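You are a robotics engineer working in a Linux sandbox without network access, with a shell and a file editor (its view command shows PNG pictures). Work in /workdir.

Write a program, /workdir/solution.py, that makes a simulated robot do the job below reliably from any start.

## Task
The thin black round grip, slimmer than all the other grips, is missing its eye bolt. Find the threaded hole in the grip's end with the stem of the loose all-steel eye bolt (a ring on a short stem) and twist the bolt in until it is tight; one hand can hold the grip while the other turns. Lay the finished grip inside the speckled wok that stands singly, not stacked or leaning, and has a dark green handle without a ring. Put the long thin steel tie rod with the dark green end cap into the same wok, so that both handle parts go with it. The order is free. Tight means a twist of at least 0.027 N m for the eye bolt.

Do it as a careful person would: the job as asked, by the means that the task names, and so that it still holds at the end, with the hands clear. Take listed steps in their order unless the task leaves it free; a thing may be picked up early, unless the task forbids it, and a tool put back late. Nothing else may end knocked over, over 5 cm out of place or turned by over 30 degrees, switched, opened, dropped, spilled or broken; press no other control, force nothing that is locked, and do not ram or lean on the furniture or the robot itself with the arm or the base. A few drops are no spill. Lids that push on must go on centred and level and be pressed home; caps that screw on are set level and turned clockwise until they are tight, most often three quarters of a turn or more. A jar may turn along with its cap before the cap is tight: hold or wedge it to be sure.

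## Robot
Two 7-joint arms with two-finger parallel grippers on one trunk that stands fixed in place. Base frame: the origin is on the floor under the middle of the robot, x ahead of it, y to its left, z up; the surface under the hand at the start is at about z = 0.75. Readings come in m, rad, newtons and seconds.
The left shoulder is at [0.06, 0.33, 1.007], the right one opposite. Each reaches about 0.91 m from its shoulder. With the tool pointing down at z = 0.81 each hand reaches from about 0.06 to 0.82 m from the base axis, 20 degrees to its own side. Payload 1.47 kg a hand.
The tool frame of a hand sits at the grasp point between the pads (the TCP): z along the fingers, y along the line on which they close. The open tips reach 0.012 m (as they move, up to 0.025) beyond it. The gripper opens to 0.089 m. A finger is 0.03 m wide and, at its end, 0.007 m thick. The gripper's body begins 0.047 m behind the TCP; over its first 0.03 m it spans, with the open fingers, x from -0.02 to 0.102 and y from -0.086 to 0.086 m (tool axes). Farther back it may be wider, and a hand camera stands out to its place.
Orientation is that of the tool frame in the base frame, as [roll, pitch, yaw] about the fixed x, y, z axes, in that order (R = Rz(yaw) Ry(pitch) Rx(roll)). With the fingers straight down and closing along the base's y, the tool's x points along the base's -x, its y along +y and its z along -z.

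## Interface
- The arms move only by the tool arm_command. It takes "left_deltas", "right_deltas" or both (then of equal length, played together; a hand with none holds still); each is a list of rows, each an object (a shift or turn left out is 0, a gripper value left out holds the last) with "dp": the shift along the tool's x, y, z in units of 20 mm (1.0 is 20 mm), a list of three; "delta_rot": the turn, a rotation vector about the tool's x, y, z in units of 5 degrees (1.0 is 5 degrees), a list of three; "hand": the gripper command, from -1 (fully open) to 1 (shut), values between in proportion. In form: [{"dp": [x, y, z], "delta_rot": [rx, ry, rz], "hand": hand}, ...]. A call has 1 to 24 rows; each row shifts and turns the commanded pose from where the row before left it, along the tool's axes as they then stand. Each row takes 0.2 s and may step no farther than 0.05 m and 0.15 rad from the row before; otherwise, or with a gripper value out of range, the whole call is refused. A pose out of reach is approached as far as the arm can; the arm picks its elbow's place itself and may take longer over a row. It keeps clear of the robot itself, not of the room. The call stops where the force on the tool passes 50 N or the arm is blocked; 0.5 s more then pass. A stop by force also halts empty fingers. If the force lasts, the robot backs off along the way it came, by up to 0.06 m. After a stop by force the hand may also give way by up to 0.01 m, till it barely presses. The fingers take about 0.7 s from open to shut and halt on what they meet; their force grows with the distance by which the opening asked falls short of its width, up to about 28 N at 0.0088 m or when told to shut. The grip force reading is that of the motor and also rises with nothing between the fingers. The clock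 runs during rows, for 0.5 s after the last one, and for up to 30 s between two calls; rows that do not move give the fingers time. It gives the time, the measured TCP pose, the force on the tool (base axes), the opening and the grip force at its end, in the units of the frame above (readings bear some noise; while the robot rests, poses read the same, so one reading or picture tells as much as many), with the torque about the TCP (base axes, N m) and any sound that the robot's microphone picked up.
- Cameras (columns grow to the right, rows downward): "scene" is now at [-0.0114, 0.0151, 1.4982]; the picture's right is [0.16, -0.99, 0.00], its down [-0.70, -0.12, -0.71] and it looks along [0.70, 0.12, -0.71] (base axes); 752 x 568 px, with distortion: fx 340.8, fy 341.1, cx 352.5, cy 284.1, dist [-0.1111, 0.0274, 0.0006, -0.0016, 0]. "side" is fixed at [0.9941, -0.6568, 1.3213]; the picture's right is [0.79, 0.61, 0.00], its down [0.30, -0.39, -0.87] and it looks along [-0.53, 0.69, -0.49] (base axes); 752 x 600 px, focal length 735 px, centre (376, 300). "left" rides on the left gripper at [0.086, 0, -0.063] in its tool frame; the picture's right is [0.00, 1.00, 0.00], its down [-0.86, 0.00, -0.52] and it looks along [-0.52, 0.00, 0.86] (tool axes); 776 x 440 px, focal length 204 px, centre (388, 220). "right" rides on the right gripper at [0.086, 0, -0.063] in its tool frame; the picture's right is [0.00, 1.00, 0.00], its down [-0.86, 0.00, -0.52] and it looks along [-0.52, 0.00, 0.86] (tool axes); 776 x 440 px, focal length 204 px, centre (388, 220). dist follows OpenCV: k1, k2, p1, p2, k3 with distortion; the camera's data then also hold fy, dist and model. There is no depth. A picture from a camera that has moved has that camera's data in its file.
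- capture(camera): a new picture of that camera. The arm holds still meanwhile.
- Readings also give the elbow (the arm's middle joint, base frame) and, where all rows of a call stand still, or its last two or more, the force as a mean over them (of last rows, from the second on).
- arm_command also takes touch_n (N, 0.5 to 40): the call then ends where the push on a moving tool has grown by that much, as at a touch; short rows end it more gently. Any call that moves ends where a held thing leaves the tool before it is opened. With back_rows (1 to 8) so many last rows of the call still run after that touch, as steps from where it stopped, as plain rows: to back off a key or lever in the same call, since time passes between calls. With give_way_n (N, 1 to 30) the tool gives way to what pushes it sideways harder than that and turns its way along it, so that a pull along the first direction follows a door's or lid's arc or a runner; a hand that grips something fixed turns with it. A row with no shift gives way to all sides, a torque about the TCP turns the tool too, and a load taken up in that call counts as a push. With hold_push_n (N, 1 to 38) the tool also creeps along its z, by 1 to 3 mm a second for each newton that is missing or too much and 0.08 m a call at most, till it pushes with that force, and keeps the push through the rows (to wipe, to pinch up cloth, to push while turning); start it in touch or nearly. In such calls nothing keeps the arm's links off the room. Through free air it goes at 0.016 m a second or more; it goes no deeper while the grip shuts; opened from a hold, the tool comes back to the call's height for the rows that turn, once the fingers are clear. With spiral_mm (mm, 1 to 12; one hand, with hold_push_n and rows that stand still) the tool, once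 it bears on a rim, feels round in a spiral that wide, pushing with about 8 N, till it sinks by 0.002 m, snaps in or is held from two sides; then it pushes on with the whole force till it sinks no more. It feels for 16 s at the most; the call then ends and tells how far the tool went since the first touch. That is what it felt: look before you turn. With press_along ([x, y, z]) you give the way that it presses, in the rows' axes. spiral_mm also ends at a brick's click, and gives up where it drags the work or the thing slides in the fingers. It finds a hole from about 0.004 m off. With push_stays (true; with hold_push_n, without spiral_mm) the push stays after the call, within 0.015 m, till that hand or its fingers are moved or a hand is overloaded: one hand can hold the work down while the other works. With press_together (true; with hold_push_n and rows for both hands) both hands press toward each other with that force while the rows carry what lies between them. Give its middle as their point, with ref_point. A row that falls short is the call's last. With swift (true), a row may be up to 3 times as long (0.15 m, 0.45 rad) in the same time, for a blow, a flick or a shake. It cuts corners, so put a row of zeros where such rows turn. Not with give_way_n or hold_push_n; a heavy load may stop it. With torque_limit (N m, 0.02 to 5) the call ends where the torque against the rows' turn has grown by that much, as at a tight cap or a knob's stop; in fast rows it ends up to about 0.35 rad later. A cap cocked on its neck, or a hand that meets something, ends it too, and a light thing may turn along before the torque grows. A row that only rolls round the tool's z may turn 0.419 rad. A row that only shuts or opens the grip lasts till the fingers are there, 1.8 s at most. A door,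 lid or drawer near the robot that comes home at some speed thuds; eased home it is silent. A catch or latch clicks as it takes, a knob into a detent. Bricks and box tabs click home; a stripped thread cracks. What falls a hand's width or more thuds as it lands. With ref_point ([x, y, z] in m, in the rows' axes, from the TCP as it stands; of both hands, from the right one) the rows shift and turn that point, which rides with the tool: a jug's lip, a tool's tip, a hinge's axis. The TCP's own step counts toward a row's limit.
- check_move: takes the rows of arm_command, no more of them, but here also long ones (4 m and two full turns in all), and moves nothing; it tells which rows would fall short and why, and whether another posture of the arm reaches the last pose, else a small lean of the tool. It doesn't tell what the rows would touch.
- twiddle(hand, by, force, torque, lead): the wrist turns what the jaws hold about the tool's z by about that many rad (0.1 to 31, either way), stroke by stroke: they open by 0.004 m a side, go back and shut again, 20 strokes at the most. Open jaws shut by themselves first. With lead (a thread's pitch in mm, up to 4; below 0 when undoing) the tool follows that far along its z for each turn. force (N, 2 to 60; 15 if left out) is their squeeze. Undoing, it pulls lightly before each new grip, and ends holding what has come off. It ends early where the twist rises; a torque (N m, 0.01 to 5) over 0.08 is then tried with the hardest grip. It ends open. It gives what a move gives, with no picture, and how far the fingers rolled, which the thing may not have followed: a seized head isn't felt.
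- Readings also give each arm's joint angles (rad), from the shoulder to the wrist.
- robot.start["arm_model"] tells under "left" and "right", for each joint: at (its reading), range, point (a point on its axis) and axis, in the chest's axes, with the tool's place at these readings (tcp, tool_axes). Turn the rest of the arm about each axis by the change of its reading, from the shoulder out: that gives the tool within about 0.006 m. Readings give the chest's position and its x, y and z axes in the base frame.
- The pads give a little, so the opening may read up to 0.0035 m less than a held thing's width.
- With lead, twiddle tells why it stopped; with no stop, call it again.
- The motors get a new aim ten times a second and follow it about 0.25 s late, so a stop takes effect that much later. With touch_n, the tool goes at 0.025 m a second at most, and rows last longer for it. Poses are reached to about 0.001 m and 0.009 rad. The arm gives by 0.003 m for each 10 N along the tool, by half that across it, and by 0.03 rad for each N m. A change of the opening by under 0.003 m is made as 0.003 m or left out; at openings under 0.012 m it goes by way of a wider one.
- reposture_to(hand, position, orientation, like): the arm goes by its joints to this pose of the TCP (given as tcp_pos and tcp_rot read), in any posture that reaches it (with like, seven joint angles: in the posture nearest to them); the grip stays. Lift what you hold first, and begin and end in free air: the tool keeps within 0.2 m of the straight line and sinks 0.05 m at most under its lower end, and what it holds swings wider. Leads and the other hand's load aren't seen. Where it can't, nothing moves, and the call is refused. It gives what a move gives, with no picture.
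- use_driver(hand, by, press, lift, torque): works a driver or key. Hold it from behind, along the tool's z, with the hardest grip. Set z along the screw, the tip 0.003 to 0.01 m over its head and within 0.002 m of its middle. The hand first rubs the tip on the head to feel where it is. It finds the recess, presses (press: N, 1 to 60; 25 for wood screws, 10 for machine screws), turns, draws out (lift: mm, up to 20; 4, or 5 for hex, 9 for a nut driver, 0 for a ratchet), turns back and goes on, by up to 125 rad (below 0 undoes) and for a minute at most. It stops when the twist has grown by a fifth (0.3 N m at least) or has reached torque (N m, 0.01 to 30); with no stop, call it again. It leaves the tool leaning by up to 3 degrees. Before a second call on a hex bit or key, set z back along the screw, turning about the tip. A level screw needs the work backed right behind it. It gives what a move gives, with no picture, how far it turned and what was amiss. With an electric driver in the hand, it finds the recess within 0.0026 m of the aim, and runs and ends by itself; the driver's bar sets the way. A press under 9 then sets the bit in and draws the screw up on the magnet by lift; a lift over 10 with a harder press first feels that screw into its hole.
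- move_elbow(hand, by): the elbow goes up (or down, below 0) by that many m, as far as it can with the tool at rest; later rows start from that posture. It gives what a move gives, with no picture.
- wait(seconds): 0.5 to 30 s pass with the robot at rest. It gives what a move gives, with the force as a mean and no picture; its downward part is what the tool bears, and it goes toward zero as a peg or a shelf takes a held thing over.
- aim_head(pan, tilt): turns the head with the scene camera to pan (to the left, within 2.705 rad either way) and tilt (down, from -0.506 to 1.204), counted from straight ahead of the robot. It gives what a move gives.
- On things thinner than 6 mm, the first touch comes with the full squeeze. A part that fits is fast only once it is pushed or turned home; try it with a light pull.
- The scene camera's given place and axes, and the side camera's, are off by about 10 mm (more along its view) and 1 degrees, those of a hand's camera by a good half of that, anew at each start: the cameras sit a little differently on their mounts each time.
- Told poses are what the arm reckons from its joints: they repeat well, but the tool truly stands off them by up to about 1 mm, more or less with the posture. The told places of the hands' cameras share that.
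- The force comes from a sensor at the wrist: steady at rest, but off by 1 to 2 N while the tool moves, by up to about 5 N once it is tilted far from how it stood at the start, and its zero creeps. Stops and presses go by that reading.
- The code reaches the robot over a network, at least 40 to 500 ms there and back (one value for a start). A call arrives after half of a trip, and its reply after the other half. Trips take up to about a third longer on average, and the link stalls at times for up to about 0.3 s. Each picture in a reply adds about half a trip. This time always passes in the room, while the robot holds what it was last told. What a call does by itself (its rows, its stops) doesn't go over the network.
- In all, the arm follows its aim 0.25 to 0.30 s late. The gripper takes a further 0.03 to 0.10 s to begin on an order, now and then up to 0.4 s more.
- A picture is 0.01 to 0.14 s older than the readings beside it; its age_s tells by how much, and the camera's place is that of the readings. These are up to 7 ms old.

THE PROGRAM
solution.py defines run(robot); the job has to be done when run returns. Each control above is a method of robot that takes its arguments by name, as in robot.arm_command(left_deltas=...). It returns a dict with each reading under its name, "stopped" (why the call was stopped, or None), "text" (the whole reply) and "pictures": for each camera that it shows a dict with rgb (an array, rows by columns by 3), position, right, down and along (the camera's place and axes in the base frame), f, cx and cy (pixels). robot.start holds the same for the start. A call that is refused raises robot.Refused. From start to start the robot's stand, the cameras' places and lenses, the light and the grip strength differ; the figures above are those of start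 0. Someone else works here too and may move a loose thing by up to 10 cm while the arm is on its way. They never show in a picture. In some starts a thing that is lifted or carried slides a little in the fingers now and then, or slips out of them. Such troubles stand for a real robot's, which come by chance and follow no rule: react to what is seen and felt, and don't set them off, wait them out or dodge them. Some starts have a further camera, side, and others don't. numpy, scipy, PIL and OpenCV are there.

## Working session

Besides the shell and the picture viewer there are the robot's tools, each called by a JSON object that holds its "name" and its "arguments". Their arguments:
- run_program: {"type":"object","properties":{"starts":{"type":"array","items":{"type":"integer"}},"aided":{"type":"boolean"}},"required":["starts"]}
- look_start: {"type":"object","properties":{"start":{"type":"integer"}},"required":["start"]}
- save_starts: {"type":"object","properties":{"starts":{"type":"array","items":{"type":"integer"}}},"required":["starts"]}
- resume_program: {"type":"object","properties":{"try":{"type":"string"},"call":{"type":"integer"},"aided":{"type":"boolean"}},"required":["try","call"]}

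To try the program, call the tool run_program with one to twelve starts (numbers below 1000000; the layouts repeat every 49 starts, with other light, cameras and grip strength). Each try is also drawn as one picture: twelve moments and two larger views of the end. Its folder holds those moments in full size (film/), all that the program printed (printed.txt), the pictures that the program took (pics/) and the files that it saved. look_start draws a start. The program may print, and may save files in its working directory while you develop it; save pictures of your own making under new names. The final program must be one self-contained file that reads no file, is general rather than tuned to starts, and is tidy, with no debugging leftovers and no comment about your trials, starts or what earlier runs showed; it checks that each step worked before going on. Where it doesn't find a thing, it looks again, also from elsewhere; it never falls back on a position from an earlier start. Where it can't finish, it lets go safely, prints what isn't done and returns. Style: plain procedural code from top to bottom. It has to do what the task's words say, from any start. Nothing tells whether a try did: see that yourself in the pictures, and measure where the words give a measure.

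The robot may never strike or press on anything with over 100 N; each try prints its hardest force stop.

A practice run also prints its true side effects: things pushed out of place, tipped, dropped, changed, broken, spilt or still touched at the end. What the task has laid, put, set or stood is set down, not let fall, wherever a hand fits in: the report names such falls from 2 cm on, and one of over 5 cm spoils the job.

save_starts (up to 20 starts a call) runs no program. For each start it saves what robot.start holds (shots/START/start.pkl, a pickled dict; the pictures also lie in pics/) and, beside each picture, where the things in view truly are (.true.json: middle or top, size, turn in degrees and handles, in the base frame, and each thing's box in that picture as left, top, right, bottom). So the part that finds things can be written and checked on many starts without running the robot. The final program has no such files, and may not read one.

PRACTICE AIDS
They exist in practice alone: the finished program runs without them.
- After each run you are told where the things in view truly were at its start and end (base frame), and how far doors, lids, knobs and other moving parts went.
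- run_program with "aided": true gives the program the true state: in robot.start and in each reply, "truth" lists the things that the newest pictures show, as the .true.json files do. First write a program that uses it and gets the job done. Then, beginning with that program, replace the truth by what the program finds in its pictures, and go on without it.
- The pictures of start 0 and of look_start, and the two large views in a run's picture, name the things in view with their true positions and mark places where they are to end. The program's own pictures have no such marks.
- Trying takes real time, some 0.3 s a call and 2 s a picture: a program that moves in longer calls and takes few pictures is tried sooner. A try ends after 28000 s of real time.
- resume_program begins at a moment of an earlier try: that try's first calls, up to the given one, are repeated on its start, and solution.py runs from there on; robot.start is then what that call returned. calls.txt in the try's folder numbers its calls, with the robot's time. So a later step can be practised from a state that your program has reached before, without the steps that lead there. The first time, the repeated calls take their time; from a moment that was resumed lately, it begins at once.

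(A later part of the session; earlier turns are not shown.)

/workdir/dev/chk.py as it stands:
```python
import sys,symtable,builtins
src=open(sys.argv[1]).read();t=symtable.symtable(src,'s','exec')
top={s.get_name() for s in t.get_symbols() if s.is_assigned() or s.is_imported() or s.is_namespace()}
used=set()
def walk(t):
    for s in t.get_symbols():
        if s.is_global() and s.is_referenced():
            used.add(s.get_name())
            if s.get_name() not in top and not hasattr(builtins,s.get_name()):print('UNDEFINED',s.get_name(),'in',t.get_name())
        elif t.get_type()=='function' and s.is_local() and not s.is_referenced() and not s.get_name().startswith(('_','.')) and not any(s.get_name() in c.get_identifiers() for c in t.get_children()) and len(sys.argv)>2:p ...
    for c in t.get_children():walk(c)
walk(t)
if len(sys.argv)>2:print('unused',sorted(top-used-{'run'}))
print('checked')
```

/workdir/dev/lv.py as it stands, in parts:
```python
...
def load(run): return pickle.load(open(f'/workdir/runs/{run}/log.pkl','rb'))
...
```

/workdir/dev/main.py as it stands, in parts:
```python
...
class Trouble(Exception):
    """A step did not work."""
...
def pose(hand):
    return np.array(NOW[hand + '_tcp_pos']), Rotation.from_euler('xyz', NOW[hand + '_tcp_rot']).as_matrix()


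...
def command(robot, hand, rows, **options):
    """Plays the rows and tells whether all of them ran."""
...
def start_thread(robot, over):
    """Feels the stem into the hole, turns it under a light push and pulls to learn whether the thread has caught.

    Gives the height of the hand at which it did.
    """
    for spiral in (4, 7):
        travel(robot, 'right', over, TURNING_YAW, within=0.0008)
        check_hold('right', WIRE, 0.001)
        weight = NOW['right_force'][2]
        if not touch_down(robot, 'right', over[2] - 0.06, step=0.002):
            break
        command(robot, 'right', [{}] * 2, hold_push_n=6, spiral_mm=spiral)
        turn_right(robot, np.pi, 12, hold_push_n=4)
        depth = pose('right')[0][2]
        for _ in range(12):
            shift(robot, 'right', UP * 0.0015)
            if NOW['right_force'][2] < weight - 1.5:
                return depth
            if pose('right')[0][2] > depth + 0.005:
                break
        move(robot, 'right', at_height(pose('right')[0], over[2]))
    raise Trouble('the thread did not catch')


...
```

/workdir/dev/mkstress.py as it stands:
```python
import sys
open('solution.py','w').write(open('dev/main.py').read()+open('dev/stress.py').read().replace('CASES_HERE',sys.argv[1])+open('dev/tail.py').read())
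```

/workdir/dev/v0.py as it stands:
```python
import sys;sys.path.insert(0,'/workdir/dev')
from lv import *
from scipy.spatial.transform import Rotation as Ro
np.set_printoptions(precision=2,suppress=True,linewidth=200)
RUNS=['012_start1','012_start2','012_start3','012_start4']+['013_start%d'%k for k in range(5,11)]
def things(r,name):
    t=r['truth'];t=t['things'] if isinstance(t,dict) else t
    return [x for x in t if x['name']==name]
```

```bash
cd /workdir && for r in 018_start25 022_start38 024_start43; do echo == $r; python3 dev/tr.py $r | grep "start_thr\|recover\|hand_over>touch\|hold_leve>move" | grep -v "shift>move" | cut -c1-215 | sed 's/run>persist>//' | head -34; done
```

```text
== 018_start25
 43  83.5 fit_bolt>hand_over>hold_leve>move l 362.1 -19.8 874.7 F[-0.5  0.  -0.6] Tz0.06 w28.8 q-2.85 bolt/l 6.3 0.3 22.6 y-10.0 t1  
 48  95.5 fit_bolt>hand_over>touch_dow r 358.9 -42.0 914.5 F[ 0.2 -0.2  0.2] Tz0.01 w24.8 q-2.16 bolt/l 5.8 0.5 22.4 y-10.0 t0 bolt/r 0.9 -0.1 33.5 y-10.0 t0 row 12 (right hand): the force on the tool ch
 79 153.1 fit_bolt>hold_leve>move l 362.2 -20.1 875.4 F[-0.1 -0.1 -0.8] Tz0.00 w22.4 q-2.85 grip/l -32.4 0.3 16.1 y-10.0 t0 bolt/r -1.1 0.7 20.3 y-31.0 t0  
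 81 159.0 recover>set_down>travel>move l 363.2 -20.1 875.4 F[-0.1  0.  -0.4] Tz0.00 w22.0 q-0.99 grip/l -32.4 0.4 15.9 y-10.0 t83  ['left hand out of reach, approached as far as the arm can: row 12 (row 
 82 162.2 recover>set_down>travel>move l 336.8 124.3 839.8 F[ 0.  -0.3 -0.5] Tz0.00 w22.0 q-2.54 grip/l -33.2 -0.4 15.9 y-90.0 t89  
 83 167.7 recover>set_down>touch_dow l 336.9 124.1 777.1 F[-0.4  0.1  0.6] Tz-0.01 w22.0 q-2.49 grip/l -33.1 -0.2 15.2 y-90.0 t89 row 24 (left hand): the force on the tool changed b 
 84 169.0 recover>set_down>release>jaws l 336.9 124.1 777.1 F[-0.2  0.2 -0.1] Tz0.01 w42.8 q-2.49  
 86 174.1 recover>park>travel>move r 319.1 -480.5 1020.1 F[-0.1 -0.4 -0.2] Tz0.02 w0.0 q-2.27  
104 218.5 fit_bolt>hand_over>hold_leve>move l 362.3 -19.4 875.3 F[-0.3  0.2  0.2] Tz0.06 w0.0 q-2.76 row 13 (left hand): the held thing left the tool; t ['heard: thud']
105 219.6 recover>park>travel>move r 319.6 -480.0 1020.4 F[ 0.2 -0.3  0. ] Tz0.02 w0.0 q-2.26  
120 256.1 recover>move l 335.2 -33.8 885.1 F[-0.1  0.6 -0.1] Tz0.01 w0.0 q-1.11  
121 257.2 recover>park>travel>move r 319.6 -480.0 1020.4 F[ 0.  -0.6 -0.2] Tz0.02 w0.0 q-2.26  
137 288.6 fit_bolt>hand_over>hold_leve>move l 362.2 -20.4 875.2 F[-0.4  0.7 -0.8] Tz0.07 w28.8 q-1.69 bolt/l 2.8 -0.8 22.8 y170.0 t1  
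141 297.9 fit_bolt>hand_over>touch_dow r 358.4 -42.2 913.3 F[ 0.1 -0.3  0.5] Tz0.02 w24.8 q-2.19 bolt/l 3.5 -0.5 23.1 y170.0 t1 bolt/r -0.8 -0.9 35.3 y170.0 t1 row 12 (right hand): the force on the tool 
176 360.6 fit_bolt>hold_leve>move l 362.4 -19.7 875.3 F[ 0.1  0.4 -0.7] Tz0.00 w22.0 q-1.98 grip/l -25.3 2.9 47.2 y-128.0 t33 bolt/r -2.2 0.6 23.3 y178.0 t1  
179 365.7 fit_bolt>start_thr>travel>move r 359.7 -34.7 989.9 F[ 0.3 -0.6 -0.3] Tz0.02 w4.3 q-2.17 grip/l -25.4 1.2 46.9 y-128.0 t33 bolt/r -1.3 0.8 22.9 y170.0 t1  
180 366.8 fit_bolt>start_thr>travel>move r 358.4 -34.8 989.9 F[ 0.3 -0.6 -0.1] Tz0.02 w4.3 q-2.16 grip/l -25.4 1.1 46.9 y-128.0 t33 bolt/r -1.3 1.1 22.9 y170.0 t1  
181 371.2 fit_bolt>start_thr>touch_dow r 358.3 -34.8 959.8 F[ 0.1 -0.8  0.6] Tz0.02 w4.3 q-2.16 grip/l -25.2 1.0 46.9 y-128.0 t33 bolt/r -1.5 1.1 20.8 y170.0 t0 row 17 (right hand): the force on the tool
182 383.1 fit_bolt>start_thr r 360.6 -28.5 948.9 F[ 0.  -0.9  1.2] Tz0.03 w4.3 q-2.17 bolt/l 54.0 -0.8 7.4 y170.0 t2 grip/l -25.0 1.0 47.4 y-129.0 t34 bolt/r -1.0 1.1 20.9 y170.0 t2 row 2 (right hand): i
183 387.2 fit_bolt>start_thr>turn_righ r 362.4 -28.4 947.7 F[ 3.  -1.8  4.4] Tz0.02 w4.3 q0.95 bolt/l 54.6 -0.5 7.8 y-10.0 t2 grip/l -24.4 0.5 47.7 y-129.0 t34 bolt/r -1.9 -0.6 20.7 y-10.0 t2  
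191 396.1 fit_bolt>start_thr>move r 360.2 -28.9 991.4 F[ 0.3 -0.6 -0.2] Tz0.02 w4.3 q0.94 grip/l -24.2 0.0 47.0 y-129.0 t34 bolt/r -2.6 -0.9 20.4 y-10.0 t2  
192 399.4 fit_bolt>start_thr>travel>move r 359.4 -31.7 990.7 F[ 0.3 -0.6 -0.8] Tz0.02 w4.3 q-0.62 grip/l -24.2 0.1 47.0 y-129.0 t34 bolt/r -1.3 -0.2 20.7 y80.0 t0  
193 402.7 fit_bolt>start_thr>travel>move r 358.7 -34.3 990.2 F[-0.3 -0.9 -0.4] Tz0.03 w4.3 q-2.18 grip/l -24.2 0.3 47.1 y-129.0 t34 bolt/r -1.2 0.5 20.2 y170.0 t0  
194 407.3 fit_bolt>start_thr>touch_dow r 359.6 -34.2 957.7 F[ 0.1 -0.9  1. ] Tz0.02 w4.3 q-2.18 grip/l -24.9 0.1 47.1 y-129.0 t34 bolt/r -1.4 0.4 20.7 y170.0 t0 row 19 (right hand): the force on the tool
195 420.3 fit_bolt>start_thr r 354.5 -41.7 943.6 F[-0.6 -2.2  0.1] Tz0.02 w4.3 q-2.16 bolt/l 51.0 2.8 24.3 y170.0 t2 grip/l -24.0 0.5 48.2 y-130.0 t36 bolt/r -1.6 0.7 20.6 y170.0 t2 row 2 (right hand): i
196 424.4 fit_bolt>start_thr>turn_righ r 353.8 -41.4 935.1 F[-2.9 -2.2  2.7] Tz0.02 w4.3 q0.96 grip/l -24.1 0.2 48.9 y-130.0 t35 bolt/r -2.9 -0.6 20.1 y-10.0 t2  
201 431.0 fit_bolt>start_thr>move r 354.5 -40.8 990.5 F[ 0.3 -0.4 -0.3] Tz0.02 w4.3 q0.94 grip/l -23.9 0.3 49.1 y-130.0 t35 bolt/r -2.7 -1.0 20.5 y-10.0 t2  
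203 436.0 recover>make_room>travel>move r 348.0 -139.4 949.9 F[ 0.1 -0.6 -0.3] Tz0.03 w4.3 q-0.80 grip/l -23.9 0.2 49.1 y-130.0 t35 bolt/r -0.6 0.1 20.9 y82.0 t0  
204 438.6 recover>make_room>travel>move r 344.1 -212.4 884.5 F[ 0.1 -0.5 -0.2] Tz0.03 w0.0 q-2.02 grip/l -23.9 -0.0 49.1 y-130.0 t35 row 9 (right hand): the held thing left the tool; t 
205 441.9 recover>set_down>travel>move l 362.7 -25.1 883.2 F[-3.5 -0.6 20.6] Tz-0.03 w22.0 q-0.73 grip/l 15.9 0.5 59.6 y-129.0 t2  
206 443.0 recover>set_down>travel>move l 363.4 -19.1 874.0 F[-3.7  2.  27. ] Tz-0.04 w22.0 q-0.69 grip/l 19.4 0.1 49.9 y-129.0 t5  
207 446.0 recover>set_down>travel>move l 336.4 131.7 829.2 F[ 0.9 -0.3  2.4] Tz0.09 w21.6 q-2.75 grip/l 50.3 -0.2 28.4 y148.0 t52  
208 447.1 recover>set_down>travel>move l 336.5 123.7 839.6 F[ 0.3  0.5 -0.4] Tz0.02 w21.6 q-2.77 grip/l 49.7 -0.7 28.3 y147.0 t51  
209 448.9 recover>set_down>touch_dow l 336.4 123.3 830.1 F[0.3 0.6 0.1] Tz0.01 w21.6 q-2.75 grip/l 50.6 -0.3 27.7 y147.0 t51 row 5 (left hand): the force on the tool changed by 
== 022_start38
 44  79.8 fit_bolt>hand_over>hold_leve>move l 370.8 -20.0 874.9 F[-0.8  0.6  0.2] Tz0.09 w28.8 q-2.85 bolt/l 7.1 0.9 22.5 y-10.0 t2  
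 50  89.4 fit_bolt>hand_over>touch_dow r 367.2 -42.3 914.2 F[0.2 0.  1.4] Tz0.00 w24.8 q-2.19 bolt/l 7.5 0.6 22.5 y-10.0 t2 bolt/r 1.2 -0.0 32.2 y-10.0 t2 row 11 (right hand): the force on the tool chang
 81 134.9 fit_bolt>hold_leve>move l 370.5 -19.0 874.7 F[-1.   0.3 -0.3] Tz0.11 w22.1 q-2.86 grip/l -23.7 0.4 42.6 y-2.0 t34 bolt/r -0.1 0.3 19.8 y-21.0 t2  
 85 139.6 fit_bolt>start_thr>travel>move r 367.8 -34.5 989.7 F[ 0.2  0.1 -0.2] Tz0.00 w4.3 q-2.19 grip/l -23.7 0.4 42.2 y-2.0 t34 bolt/r -0.1 0.5 18.7 y-10.0 t2  
 86 144.3 fit_bolt>start_thr>touch_dow r 367.8 -35.0 953.9 F[ 0.  -0.2  0.4] Tz0.01 w4.3 q-2.20 bolt/l 59.3 -0.3 15.8 y-10.0 t2 grip/l -23.7 0.5 42.3 y-2.0 t34 bolt/r -0.2 0.1 18.9 y-10.0 t2 row 20 (righ
 87 159.7 fit_bolt>start_thr r 374.4 -49.0 926.8 F[ 0.9 -0.8  1. ] Tz-0.02 w4.3 q-2.19 grip/l -23.3 0.1 42.8 y-2.0 t35 bolt/r 0.7 0.5 18.8 y-10.0 t2 row 2 (right hand): it sank and bears again, or is  ['
 88 163.5 fit_bolt>start_thr>turn_righ r 374.8 -49.8 921.3 F[-0.6 -2.7  2.2] Tz0.03 w4.3 q0.93 grip/l -21.9 0.3 44.3 y-2.0 t38 bolt/r -1.0 -0.3 19.3 y170.0 t3  
 93 168.0 fit_bolt>start_thr>move r 374.8 -48.9 989.4 F[ 0.2  0.1 -0.1] Tz-0.01 w4.3 q0.93 grip/l -22.7 -0.2 43.9 y-2.0 t38 bolt/r -1.2 -0.3 19.4 y170.0 t3  
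 94 171.0 fit_bolt>start_thr>travel>move r 371.5 -42.0 989.6 F[0.2 0.1 0.4] Tz0.00 w4.3 q-0.65 grip/l -22.7 -0.2 44.0 y-2.0 t38 bolt/r 0.0 -0.4 19.6 y-100.0 t1  
 95 174.1 fit_bolt>start_thr>travel>move r 367.8 -35.6 989.1 F[ 0.1  0.2 -0.1] Tz0.00 w4.3 q-2.20 grip/l -22.7 -0.3 44.0 y-2.0 t38 bolt/r -0.1 0.6 17.1 y-10.0 t1  
 96 174.9 fit_bolt>start_thr>travel>move r 368.2 -34.2 990.3 F[0.1 0.  0.1] Tz0.00 w4.3 q-2.20 grip/l -22.7 -0.1 43.9 y-2.0 t38 bolt/r 0.2 0.1 17.3 y-10.0 t1  
 97 175.7 fit_bolt>start_thr>travel>move r 367.7 -34.6 989.0 F[ 0.2 -0.1  0.2] Tz0.00 w4.3 q-2.18 grip/l -22.7 -0.2 43.9 y-2.0 t38 bolt/r 0.9 0.5 17.0 y-10.0 t1  
 98 181.1 fit_bolt>start_thr>touch_dow r 367.8 -35.2 945.8 F[-0.2 -0.5  0.2] Tz0.00 w4.3 q-2.19 bolt/l 54.8 -0.8 17.2 y-10.0 t1 grip/l -22.3 0.1 43.6 y-2.0 t38 bolt/r -0.1 0.3 16.8 y-10.0 t1 row 24 (righ
 99 190.8 fit_bolt>start_thr r 369.3 -51.7 918.0 F[ 0.3 -1.3  0.5] Tz0.00 w4.3 q-2.15 bolt/l 27.8 -4.8 35.7 y-10.0 t5 grip/l -22.2 1.1 43.7 y-2.0 t38 bolt/r 0.5 -0.0 17.0 y-10.0 t5 row 2 (right hand): it
100 194.7 fit_bolt>start_thr>turn_righ r 369.6 -52.1 911.8 F[ 1.2 -1.5  1. ] Tz0.01 w4.3 q0.99 bolt/l 22.5 -5.5 35.8 y170.0 t5 grip/l -23.5 0.3 43.9 y-1.0 t41 bolt/r -0.9 -0.3 16.8 y170.0 t5 grip/r -7.9 
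105 199.0 fit_bolt>start_thr>move r 369.0 -52.2 989.4 F[ 0.5 -0.1 -0.3] Tz-0.01 w4.3 q0.96 grip/l -22.5 0.1 43.5 y-1.0 t41 bolt/r -0.3 -0.5 17.4 y170.0 t5  
107 203.5 recover>make_room>travel>move r 359.6 -144.6 950.1 F[ 0.3 -0.1  0.1] Tz-0.01 w4.3 q-0.81 grip/l -22.6 1.1 43.7 y-1.0 t41 bolt/r 0.4 -0.6 17.1 y-98.0 t1  
108 206.6 recover>make_room>travel>move r 350.4 -236.6 859.9 F[0.8 0.2 0.1] Tz0.00 w4.3 q-2.44 grip/l -22.6 1.0 43.7 y-1.0 t41 bolt/r -0.6 -0.3 16.9 y-5.0 t1  
109 209.6 recover>set_down>travel>move l 370.3 -16.9 872.2 F[ 0.  -0.1  0. ] Tz0.01 w22.1 q-0.83 grip/l -23.1 0.3 44.2 y-2.0 t50 bolt/r 0.4 -0.3 16.8 y-5.0 t1  
110 212.4 recover>set_down>travel>move l 344.1 175.5 860.7 F[ 0.  -0.5 -0.4] Tz0.00 w22.1 q-2.72 grip/l -23.0 0.3 44.6 y-82.0 t49 bolt/r 0.3 -0.3 16.8 y-5.0 t1  
111 217.9 recover>set_down>touch_dow l 345.8 174.9 794.9 F[-1.3 -0.2  6. ] Tz0.01 w21.6 q-2.67 grip/l -29.8 -0.1 26.4 y-88.0 t82 bolt/r 0.2 -0.2 16.8 y-5.0 t1  
112 219.7 recover>set_down>touch_dow l 345.2 175.4 782.6 F[0.1 0.3 1.8] Tz0.05 w21.6 q-2.65 grip/l -29.5 0.4 22.0 y-89.0 t90 bolt/r 0.3 -0.2 16.8 y-5.0 t1 row 6 (left hand): the force on the tool changed
113 220.7 recover>set_down>jaws l 344.7 175.7 782.5 F[-0.2 -0.2  0.1] Tz0.01 w40.0 q-2.68 bolt/r 0.3 -0.3 16.8 y-5.0 t1  
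129 248.4 fit_bolt>hold_leve>move l 370.7 -19.7 875.9 F[-0.6  0.4 -0.2] Tz0.06 w22.3 q-2.86 grip/l -28.0 -0.1 30.6 y15.0 t18 bolt/r 0.3 -0.3 16.8 y-5.0 t1  
134 253.7 fit_bolt>start_thr>travel>move r 368.4 -35.1 991.0 F[0.3 0.1 0.1] Tz0.00 w4.3 q-2.15 grip/l -27.7 -0.3 30.6 y15.0 t17 bolt/r 0.4 0.0 17.0 y-10.0 t1  
135 258.0 fit_bolt>start_thr>touch_dow r 368.1 -34.6 959.4 F[0.7 0.4 1. ] Tz-0.01 w4.3 q-2.16 grip/l -28.5 0.8 30.7 y15.0 t17 bolt/r 0.2 0.6 17.4 y-10.0 t1 row 19 (right hand): the force on the tool chan
136 275.3 fit_bolt>start_thr r 366.6 -35.5 952.5 F[ 2.3 -2.7  6.2] Tz-0.02 w4.3 q-2.15 bolt/l 60.7 0.8 17.3 y-10.0 t1 grip/l -30.2 1.0 23.4 y15.0 t4 bolt/r 0.7 0.4 17.5 y-10.0 t1  ['the right tool went s
137 279.1 fit_bolt>start_thr>turn_righ r 366.4 -36.6 951.4 F[ 3.7 -3.2  3.6] Tz0.01 w4.8 q0.96 bolt/l 59.6 0.5 17.5 y170.0 t2 grip/l -30.4 0.3 23.2 y15.0 t3 bolt/r -0.7 -0.8 17.4 y170.0 t2  
223 457.5 withdraw>recover>park>travel>move r 320.4 -480.4 1019.9 F[0.6 0.3 0.2] Tz-0.01 w43.9 q-1.96  
== 024_start43
 43  75.1 fit_bolt>hand_over>hold_leve>move l 422.3 -19.5 875.9 F[0.4 0.1 0.6] Tz0.02 w28.8 q-2.76 bolt/l 6.0 1.2 23.1 y-10.0 t2  
 48  85.4 fit_bolt>hand_over>touch_dow r 419.1 -41.7 914.8 F[0.2 0.  1. ] Tz0.00 w24.9 q-2.29 bolt/l 5.4 1.1 23.0 y-10.0 t2 bolt/r 2.0 -0.6 33.8 y-10.0 t2 row 11 (right hand): the force on the tool chang
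 79 129.9 fit_bolt>hold_leve>move l 421.8 -19.5 874.7 F[0.4 0.1 0.1] Tz0.03 w22.0 q-2.77 grip/l -25.8 1.2 38.2 y-2.0 t21 bolt/r 0.7 -0.2 20.4 y-21.0 t1  
 84 135.4 fit_bolt>start_thr>travel>move r 418.7 -35.2 990.2 F[0.1 0.1 0.1] Tz0.00 w4.4 q-2.27 grip/l -25.6 1.0 38.4 y-2.0 t21 bolt/r 0.8 0.1 20.2 y-10.0 t1  
 85 136.2 fit_bolt>start_thr>travel>move r 419.8 -34.1 989.1 F[ 0.3  0.5 -0.1] Tz0.01 w4.4 q-2.28 grip/l -25.6 1.2 38.4 y-2.0 t21 bolt/r 0.8 0.0 20.1 y-10.0 t1  
 86 137.0 fit_bolt>start_thr>travel>move r 420.0 -35.5 990.1 F[0.1 0.3 0. ] Tz0.01 w4.4 q-2.28 grip/l -25.6 1.1 38.4 y-2.0 t21 bolt/r 1.1 0.2 20.1 y-10.0 t1  
 87 141.1 fit_bolt>start_thr>touch_dow r 419.4 -35.0 961.3 F[0.5 0.3 0.4] Tz0.01 w4.4 q-2.28 grip/l -26.2 1.0 38.4 y-2.0 t21 bolt/r 0.4 -0.2 20.3 y-10.0 t1 row 17 (right hand): the force on the tool chan
 88 144.4 fit_bolt>start_thr r 420.7 -32.7 953.7 F[0.7 0.5 1.8] Tz0.01 w4.4 q-2.28 bolt/l 60.8 0.4 12.8 y-10.0 t1 grip/l -26.2 0.9 38.2 y-2.0 t20 bolt/r 0.9 0.3 19.7 y-10.0 t1 row 2 (right hand): it sank
 89 148.3 fit_bolt>start_thr>turn_righ r 418.9 -32.2 952.3 F[-3.3  0.5  5. ] Tz0.02 w4.4 q0.86 bolt/l 60.2 0.0 12.8 y170.0 t2 grip/l -25.7 1.3 37.7 y-1.0 t20 bolt/r 2.0 -0.3 20.3 y170.0 t2  
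 95 153.2 fit_bolt>start_thr>move r 420.0 -33.2 990.5 F[ 0.6 -0.1  0. ] Tz0.00 w4.4 q0.86 grip/l -26.3 1.4 38.0 y-2.0 t21 bolt/r 1.8 -0.3 20.5 y170.0 t2  
 96 156.3 fit_bolt>start_thr>travel>move r 419.8 -33.0 990.2 F[0.4 0.2 0.2] Tz0.01 w4.4 q-0.71 grip/l -26.4 1.5 38.0 y-2.0 t21 bolt/r 1.1 0.1 20.2 y-100.0 t1  
 97 159.3 fit_bolt>start_thr>travel>move r 419.4 -34.8 990.5 F[0.3 0.1 0.2] Tz0.01 w4.4 q-2.28 grip/l -26.4 1.5 38.0 y-2.0 t21 bolt/r 0.6 0.7 20.5 y-10.0 t1  
 98 160.1 fit_bolt>start_thr>travel>move r 419.4 -34.7 989.4 F[0.2 0.  0. ] Tz0.01 w4.4 q-2.28 grip/l -26.4 1.3 38.0 y-2.0 t21 bolt/r 0.5 0.6 20.4 y-10.0 t1  
 99 164.2 fit_bolt>start_thr>touch_dow r 419.4 -34.1 958.6 F[0.4 0.4 1.6] Tz0.01 w4.4 q-2.28 grip/l -26.1 1.3 37.9 y-2.0 t20 bolt/r 0.4 -0.0 19.6 y-10.0 t1 row 18 (right hand): the force on the tool chan
100 167.6 fit_bolt>start_thr r 419.6 -32.3 951.5 F[0.9 0.  2.1] Tz0.00 w4.4 q-2.28 bolt/l 60.2 1.2 12.8 y-10.0 t1 grip/l -25.7 0.7 37.7 y-1.0 t20 bolt/r 0.8 0.0 20.5 y-10.0 t1 row 2 (right hand): it sank
101 171.4 fit_bolt>start_thr>turn_righ r 418.4 -31.1 950.4 F[-2.3  0.1  4.2] Tz0.01 w4.4 q0.87 bolt/l 60.5 1.0 12.2 y170.0 t2 grip/l -26.3 1.0 38.4 y-1.0 t20 bolt/r 1.4 -0.3 20.4 y170.0 t2  
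107 176.3 fit_bolt>start_thr>move r 419.4 -32.3 989.6 F[ 0.4 -0.1  0.1] Tz0.00 w4.4 q0.86 grip/l -26.0 1.4 38.3 y-1.0 t20 bolt/r 1.4 -0.5 20.6 y170.0 t2  
109 180.7 recover>make_room>travel>move r 411.4 -136.0 949.7 F[0.5 0.  0.3] Tz0.01 w4.4 q-0.89 grip/l -26.1 1.3 38.2 y-1.0 t20 bolt/r 1.0 0.5 20.7 y-99.0 t0  
110 182.5 recover>make_room>travel>move r 405.9 -189.7 901.6 F[0.1 0.2 0.5] Tz0.01 w0.0 q-1.80 grip/l -26.2 1.3 38.2 y-1.0 t20 row 7 (right hand): the held thing left the tool; t ['heard: thud']
111 184.3 recover>make_room>travel>move r 402.2 -238.5 860.4 F[0.1 0.  0.1] Tz0.00 w0.0 q-2.63 grip/l -26.2 1.5 38.2 y-1.0 t20  
112 188.2 recover>set_down>travel>move l 422.3 -18.4 870.2 F[-0.2  0.1 -0.7] Tz0.00 w22.0 q-2.41 grip/l -24.7 -0.5 40.2 y-85.0 t66  
113 190.0 recover>set_down>travel>move l 396.6 179.7 860.8 F[-0.1 -0.2 -0.5] Tz0.00 w22.0 q-2.67 grip/l -25.4 -0.8 39.8 y-85.0 t66  
114 195.4 recover>set_down>touch_dow l 397.7 180.0 792.6 F[-1.   0.3  3.4] Tz0.02 w22.0 q-2.72 grip/l -28.1 -0.1 27.9 y-90.0 t86  
115 197.1 recover>set_down>touch_dow l 397.9 180.4 786.1 F[-0.5 -0.2  2. ] Tz-0.01 w22.0 q-2.73 grip/l -28.9 -0.3 25.4 y-90.0 t90 row 5 (left hand): the force on the tool changed by 
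116 198.1 recover>set_down>jaws l 396.9 180.1 785.9 F[-0.2  0.1  0.1] Tz0.02 w40.0 q-2.74  
118 202.9 recover>park>travel>move r 321.1 -479.3 1020.3 F[0.3 0.1 0.1] Tz0.01 w0.0 q-2.38  
134 237.2 fit_bolt>hand_over>hold_leve>move l 422.3 -19.8 875.1 F[0.4 0.  0.8] Tz0.03 w28.8 q-2.77 bolt/l 5.0 0.6 22.6 y170.0 t2  
138 246.4 fit_bolt>hand_over>touch_dow r 418.6 -42.1 913.9 F[0.5 0.3 0.8] Tz0.01 w24.9 q-2.30 bolt/l 5.4 0.6 22.7 y170.0 t2 bolt/r 0.5 -0.1 33.9 y170.0 t2 row 11 (right hand): the force on the tool chang
168 292.5 fit_bolt>hold_leve>move l 422.3 -19.8 875.4 F[0.2 0.  0.4] Tz0.06 w22.0 q-2.77 grip/l -27.4 1.2 18.7 y-21.0 t3 bolt/r -1.6 0.0 21.1 y175.0 t0  
172 296.8 fit_bolt>start_thr>travel>move r 418.4 -34.7 990.0 F[0.2 0.1 0. ] Tz0.00 w4.4 q-2.28 grip/l -27.4 1.2 18.8 y-21.0 t3 bolt/r -0.5 0.8 21.0 y170.0 t0  
173 301.0 fit_bolt>start_thr>touch_dow r 417.9 -34.7 958.7 F[0.3 0.5 0.3] Tz0.00 w4.4 q-2.27 grip/l -27.6 0.7 18.5 y-21.0 t2 bolt/r -1.1 0.0 20.7 y170.0 t2 row 18 (right hand): the force on the tool chan
174 318.4 fit_bolt>start_thr r 414.5 -36.8 957.5 F[ 3.8 -0.5  6.2] Tz0.00 w4.4 q-2.27 grip/l -27.8 1.0 18.4 y-22.0 t1 bolt/r -1.3 -0.0 20.5 y170.0 t1  ['the right tool went since the first touch: [-0.004
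175 322.2 fit_bolt>start_thr>turn_righ r 415.1 -37.4 958.0 F[ 4.5 -0.4  3.8] Tz0.01 w4.4 q0.87 bolt/l 62.2 0.8 15.9 y-10.0 t1 grip/l -27.8 0.8 18.5 y-22.0 t1 bolt/r -0.4 -0.4 21.0 y-10.0 t1  
260 497.6 withdraw>recover>park>travel>move r 320.2 -479.8 1019.6 F[ 0.1 -0.3  0.1] Tz0.01 w44.0 q-2.23  
```

```bash
cd /workdir && python3 - <<'E'
s=open('dev/main.py').read()
a='''        command(robot, 'right', [{}] * 2, hold_push_n=6, spiral_mm=spiral)
'''
b='''        first_touch = pose('right')[0][2]
        command(robot, 'right', [{}] * 2, hold_push_n=6, spiral_mm=spiral)
        if pose('right')[0][2] < first_touch - 0.0085:
            raise Trouble('the stem slid past the end of the grip')
'''
assert s.count(a)==1
s=s.replace(a,b)
open('dev/main.py','w').write(s)
E
cp dev/main.py dev/main_v31.py; python3 dev/chk.py dev/main.py u
cat > dev/cap.py <<'E'
exec(open('/workdir/dev/v0.py').read())
import glob,os
for d in sorted(glob.glob('runs/02[2-4]*_start*')):
    if not os.path.exists(d+'/log.pkl'):continue
    L=load(d[5:]);last=0.2;out=[]
    for i,(t,r,p) in enumerate(L):
        if 'truth' not in r:continue
        for c in things(r,'tie rod end cap'):
            k=[v for kk,v in c.items() if 'slid' in kk or 'slide' in kk or kk=='joint']
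            if not k:
                if not out:out.append(str(c))
                continue
            v=k[0] if not isinstance(k[0],(list,dict)) else k[0]
            if isinstance(v,float) and abs(v*1e3-last)>0.7:
                last=v*1e3;out.append('%d %s %.1f'%(i,'>'.join(x[:9] for x in r['stack'][3:] if x not in('command','glide')),last))
    print(d[5:],out[:5])
E
python3 dev/cap.py | cut -c1-330 | head -30
```

```text
unused []
checked
022_start19 ["{'name': 'tie rod end cap', 'centre': [0.365, 0.063, 0.764], 'moves': 'slides', 'axis': [1.0, 0.0, -0.02], 'now': 0.0002, 'shut_open': [0.0, 0.08]}"]
022_start25 ["{'name': 'tie rod end cap', 'centre': [0.365, 0.063, 0.764], 'moves': 'slides', 'axis': [1.0, 0.0, -0.02], 'now': 0.0002, 'shut_open': [0.0, 0.08]}"]
022_start32 ["{'name': 'tie rod end cap', 'centre': [0.415, 0.163, 0.764], 'moves': 'slides', 'axis': [1.0, 0.0, -0.02], 'now': 0.0002, 'shut_open': [0.0, 0.08]}"]
022_start33 ["{'name': 'tie rod end cap', 'centre': [0.465, 0.113, 0.764], 'moves': 'slides', 'axis': [1.0, 0.0, -0.02], 'now': 0.0002, 'shut_open': [0.0, 0.08]}"]
022_start34 ["{'name': 'tie rod end cap', 'centre': [0.365, 0.113, 0.764], 'moves': 'slides', 'axis': [1.0, 0.0, -0.02], 'now': 0.0002, 'shut_open': [0.0, 0.08]}"]
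022_start35 ["{'name': 'tie rod end cap', 'centre': [0.415, 0.113, 0.764], 'moves': 'slides', 'axis': [1.0, 0.0, -0.02], 'now': 0.0002, 'shut_open': [0.0, 0.08]}"]
022_start36 ["{'name': 'tie rod end cap', 'centre': [0.415, 0.163, 0.764], 'moves': 'slides', 'axis': [1.0, 0.0, -0.02], 'now': 0.0002, 'shut_open': [0.0, 0.08]}"]
022_start37 ["{'name': 'tie rod end cap', 'centre': [0.465, 0.113, 0.764], 'moves': 'slides', 'axis': [1.0, 0.0, -0.02], 'now': 0.0002, 'shut_open': [0.0, 0.08]}"]
022_start38 ["{'name': 'tie rod end cap', 'centre': [0.365, 0.113, 0.764], 'moves': 'slides', 'axis': [1.0, 0.0, -0.02], 'now': 0.0002, 'shut_open': [0.0, 0.08]}"]
022_start39 ["{'name': 'tie rod end cap', 'centre': [0.415, 0.113, 0.764], 'moves': 'slides', 'axis': [1.0, 0.0, -0.02], 'now': 0.0002, 'shut_open': [0.0, 0.08]}"]
022_start40 ["{'name': 'tie rod end cap', 'centre': [0.365, 0.113, 0.764], 'moves': 'slides', 'axis': [1.0, 0.0, -0.02], 'now': 0.0002, 'shut_open': [0.0, 0.08]}"]
022_start41 ["{'name': 'tie rod end cap', 'centre': [0.415, 0.113, 0.764], 'moves': 'slides', 'axis': [1.0, 0.0, -0.02], 'now': 0.0002, 'shut_open': [0.0, 0.08]}"]
023_start34 ["{'name': 'tie rod end cap', 'centre': [0.655, 0.066, 0.767], 'moves': 'slides', 'axis': [-0.05, 1.0, -0.02], 'now': 0.0002, 'shut_open': [0.0, 0.08]}"]
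024_start42 ["{'name': 'tie rod end cap', 'centre': [0.365, 0.113, 0.764], 'moves': 'slides', 'axis': [1.0, 0.0, -0.02], 'now': 0.0002, 'shut_open': [0.0, 0.08]}"]
024_start43 ["{'name': 'tie rod end cap', 'centre': [0.415, 0.113, 0.764], 'moves': 'slides', 'axis': [1.0, 0.0, -0.02], 'now': 0.0002, 'shut_open': [0.0, 0.08]}"]
024_start44 ["{'name': 'tie rod end cap', 'centre': [0.365, 0.113, 0.764], 'moves': 'slides', 'axis': [1.0, 0.0, -0.02], 'now': 0.0002, 'shut_open': [0.0, 0.08]}"]
024_start45 ["{'name': 'tie rod end cap', 'centre': [0.415, 0.113, 0.764], 'moves': 'slides', 'axis': [1.0, 0.0, -0.02], 'now': 0.0002, 'shut_open': [0.0, 0.08]}"]
024_start46 ["{'name': 'tie rod end cap', 'centre': [0.415, 0.113, 0.764], 'moves': 'slides', 'axis': [1.0, 0.0, -0.02], 'now': 0.0002, 'shut_open': [0.0, 0.08]}"]
024_start47 ["{'name': 'tie rod end cap', 'centre': [0.415, 0.113, 0.764], 'moves': 'slides', 'axis': [1.0, 0.0, -0.02], 'now': 0.0002, 'shut_open': [0.0, 0.08]}"]
024_start48 ["{'name': 'tie rod end cap', 'centre': [0.415, 0.113, 0.764], 'moves': 'slides', 'axis': [1.0, 0.0, -0.02], 'now': 0.0002, 'shut_open': [0.0, 0.08]}"]
024_start49 ["{'name': 'tie rod end cap', 'centre': [0.415, 0.063, 0.764], 'moves': 'slides', 'axis': [1.0, 0.0, -0.02], 'now': 0.0002, 'shut_open': [0.0, 0.08]}"]
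024_start50 ["{'name': 'tie rod end cap', 'centre': [0.365, 0.063, 0.764], 'moves': 'slides', 'axis': [1.0, 0.0, -0.02], 'now': 0.0002, 'shut_open': [0.0, 0.08]}"]
024_start51 ["{'name': 'tie rod end cap', 'centre': [0.415, 0.163, 0.764], 'moves': 'slides', 'axis': [1.0, 0.0, -0.02], 'now': 0.0002, 'shut_open': [0.0, 0.08]}"]
024_start52 ["{'name': 'tie rod end cap', 'centre': [0.465, 0.113, 0.764], 'moves': 'slides', 'axis': [1.0, 0.0, -0.02], 'now': 0.0002, 'shut_open': [0.0, 0.08]}"]
024_start53 ["{'name': 'tie rod end cap', 'centre': [0.365, 0.113, 0.764], 'moves': 'slides', 'axis': [1.0, 0.0, -0.02], 'now': 0.0002, 'shut_open': [0.0, 0.08]}"]
```

```bash
cd /workdir && cat > dev/cap.py <<'E'
exec(open('/workdir/dev/v0.py').read())
import glob,os
for d in sorted(glob.glob('runs/02[2-4]*_start*')+glob.glob('runs/01[78]*_start*')):
    if not os.path.exists(d+'/log.pkl'):continue
    L=load(d[5:]);last=0.2;out=[]
    for i,(t,r,p) in enumerate(L):
        if 'truth' not in r or 'stack' not in r:continue
        for c in things(r,'tie rod end cap'):
            v=c.get('now')
            if v is not None and abs(v*1e3-last)>0.7:
                last=v*1e3;out.append('%d %s %.1f'%(i,'>'.join(x[:9] for x in r['stack'][3:] if x not in('command','glide')),last))
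    if out:print(d[5:],out[:4])
E
python3 dev/cap.py | cut -c1-260 | head -30
```

```text
017_start14 ['23 put_tie_r>lay_in_wo>move 1.7']
017_start18 ['21 put_tie_r>pick>grasp>shift>move 3.9', '22 put_tie_r>lay_in_wo>travel>move 4.8']
018_start23 ['22 put_tie_r>lay_in_wo>travel>move 1.3']
018_start24 ['23 put_tie_r>lay_in_wo>move 4.3']
018_start25 ['22 put_tie_r>lay_in_wo>travel>move 2.8']
018_start27 ['26 put_tie_r>lay_in_wo>touch_dow 5.2']
022_start19 ['24 put_tie_r>lay_in_wo 1.9']
022_start32 ['21 put_tie_r>pick>grasp>shift>move 2.1']
022_start39 ['23 put_tie_r>lay_in_wo>move 3.2']
024_start42 ['21 put_tie_r>pick>grasp>shift>move 1.9']
024_start49 ['24 put_tie_r>lay_in_wo 3.6']
```

View /workdir/runs/040_start1079/film.png

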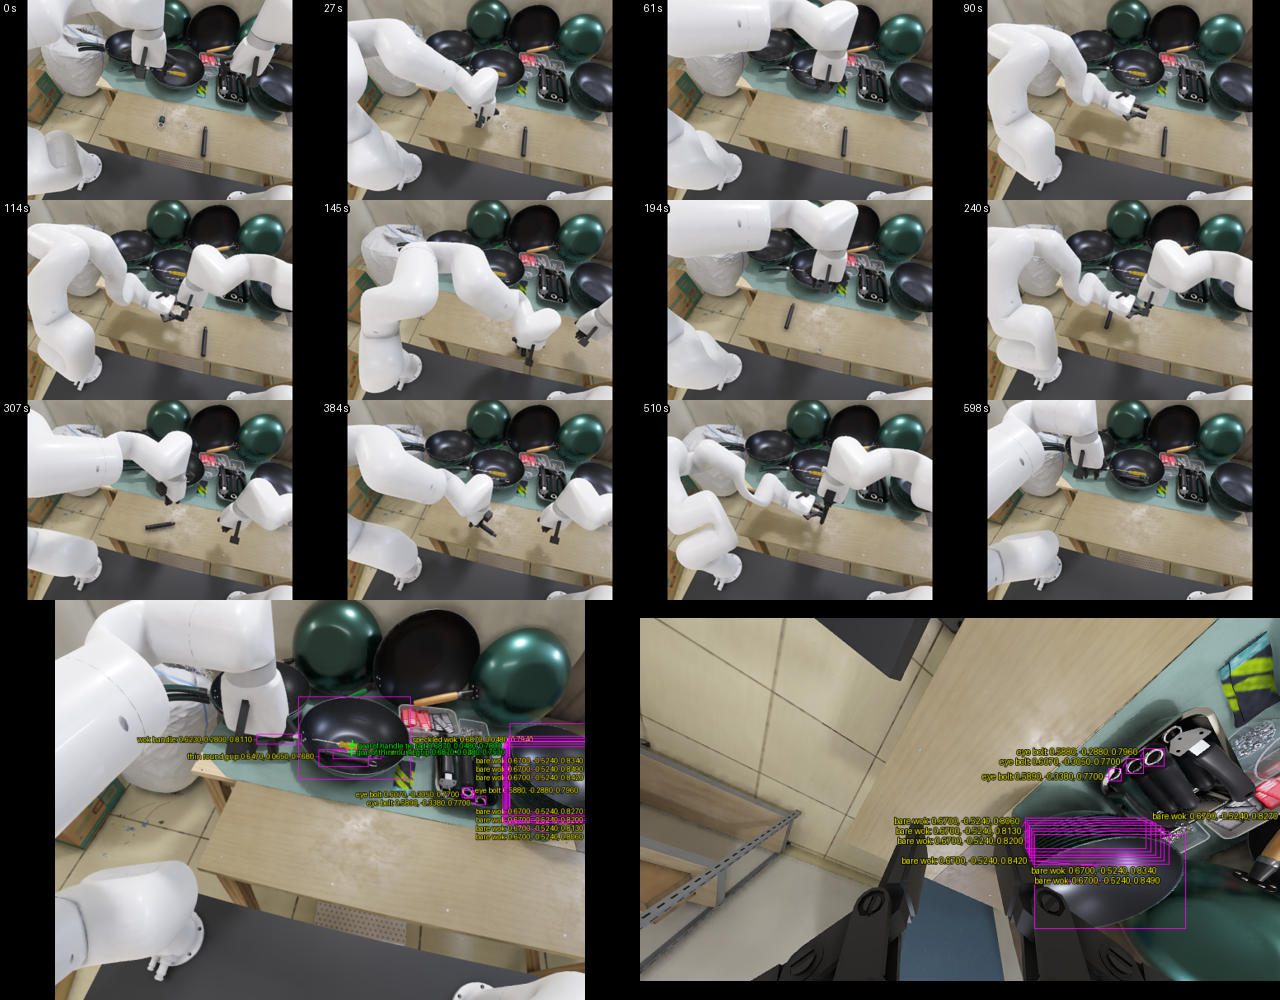

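```bash
cd /workdir && python3 dev/tr.py 027_start78 | grep -B3 -A3 "held thing left" | cut -c1-200 | sed 's/run>persist>//' | head -40; cat dev/slips.py | head -30
```

```text
 77 156.8 fit_bolt>pick>grasp>shift>move l 324.4 -104.5 817.7 F[-0.2  0.  -1. ] Tz0.00 w22.0 q-2.09  
 78 160.5 fit_bolt>hold_leve>travel>move l 415.3 -20.7 874.6 F[-0.2  0.  -0.8] Tz0.00 w22.0 q-2.36  
 79 164.4 fit_bolt>hold_leve>move l 416.1 -20.0 875.6 F[ 0.1  0.  -0.2] Tz-0.02 w22.0 q-2.77  
 80 166.7 fit_bolt>bring_rig>travel>move r 413.4 -94.2 1010.5 F[ 0.   0.1 -0.1] Tz0.00 w0.0 q-2.28 row 7 (right hand): the held thing left the tool; t ['heard: thud']
 81 168.4 recover>shift>move r 413.7 -94.8 1060.3 F[0.1 0.2 0.1] Tz-0.01 w0.0 q-2.28  ['heard: thud']
 82 170.7 recover>make_room>travel>move r 395.9 -240.2 860.0 F[-0.2 -0.1  0.1] Tz-0.01 w0.0 q-2.51  
 83 174.5 recover>set_down>travel>move l 416.1 -19.5 875.5 F[-0.2  0.3 -0.8] Tz0.00 w22.0 q-2.35  
--
383 1091.7 fit_bolt>pick_bolt>pick>grasp>shift>move l 393.7 60.4 777.2 F[ 0.3 -0.2 -0.3] Tz0.00 w42.8 q-2.79  
384 1093.2 fit_bolt>pick_bolt>pick>grasp>clasp>jaws l 393.7 60.3 777.2 F[ 0.3 -0.3 -0.3] Tz0.00 w22.0 q-2.79  
385 1095.3 fit_bolt>pick_bolt>pick>grasp>shift>move l 393.4 60.0 817.1 F[ 0.3 -0.5 -0.9] Tz0.00 w22.0 q-2.66  
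386 1097.5 fit_bolt>pick_bolt>set_down>travel>move l 392.7 -0.3 838.2 F[ 0.3 -0.5 -0.1] Tz0.00 w0.0 q-2.59 row 7 (left hand): the held thing left the tool; th 
387 1099.0 recover>move l 392.7 -0.5 885.0 F[ 0.4 -0.6 -0.1] Tz0.00 w0.0 q-2.49  
388 1100.0 recover>park>travel>move r 320.1 -480.0 1019.9 F[-0.1 -0.4 -0.1] Tz0.00 w0.0 q-2.26  
389 1101.7 fit_bolt>pick_bolt>pick>search>travel>move l 389.8 0.1 1030.5 F[ 0.1 -0.6 -0.3] Tz-0.02 w0.0 q-2.31  
exec(open('/workdir/dev/tr.py').read().split("if __name__")[0])
import glob
def near(r,p):
    o=''
    for n,s in(('eye bolt','bolt'),('thin round grip','grip'),('handle tie rod','rod')):
        for t in things(r,n):
            c=np.array(t['centre'])
            if np.linalg.norm((c-p)[:2])<0.3 and (c[2]<0.785) and not(s=='bolt' and c[2]>0.765 and c[1]<-0.13 and c[0]>0.57):o+=' %s(%.0f %.0f %.0f y%s)'%(s,*(c*1e3),t.get('yaw'))
    return o
for run in sorted(sum([glob.glob('/workdir/runs/'+g) for g in sys.argv[1:]],[])):
    run=run.split('/')[-1];L=load(run)
    for i,(t,r,p) in enumerate(L):
        if i and 'left the tool' in (r.get('stopped') or ''):
            h='left' if 'left_deltas' in r['args'] else 'right'
            pos=np.array(r[h+'_tcp_pos']);prev=[q for _,q,_ in L[:i] if 'time' in q][-1]
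            nxt=[q for _,q,_ in L[i+1:i+12] if q.get('truth')]
            print(run,i,'>'.join(x[:7] for x in r['stack'][3:] if x not in('command','glide','move')),h[0],'w%.0f'%(prev[h+'_grip_width']*1e3),'wok %.0f %.0f'%tuple(r['known']['wok'][:2]*1e3),'from %.0f %.0f %.0f'%tuple(np.array(prev[h+'_tcp_pos'])*1e3),'at %.0f %.0f %.0f'%tuple(pos*1e3),r['stopped'][:6],'/%d'%len(r['args'][h+'_deltas']),'->',max([near(q,pos) for q in nxt[:6]],key=len) if nxt else '')
```

```bash
cd /workdir && cp dev/main.py solution.py && md5sum solution.py dev/main_v31.py && grep -n "open(\|pickle\|truth" solution.py
```

```text
cd6370f80b377558112b4e03362dc6cb  solution.py
cd6370f80b377558112b4e03362dc6cb  dev/main_v31.py
```

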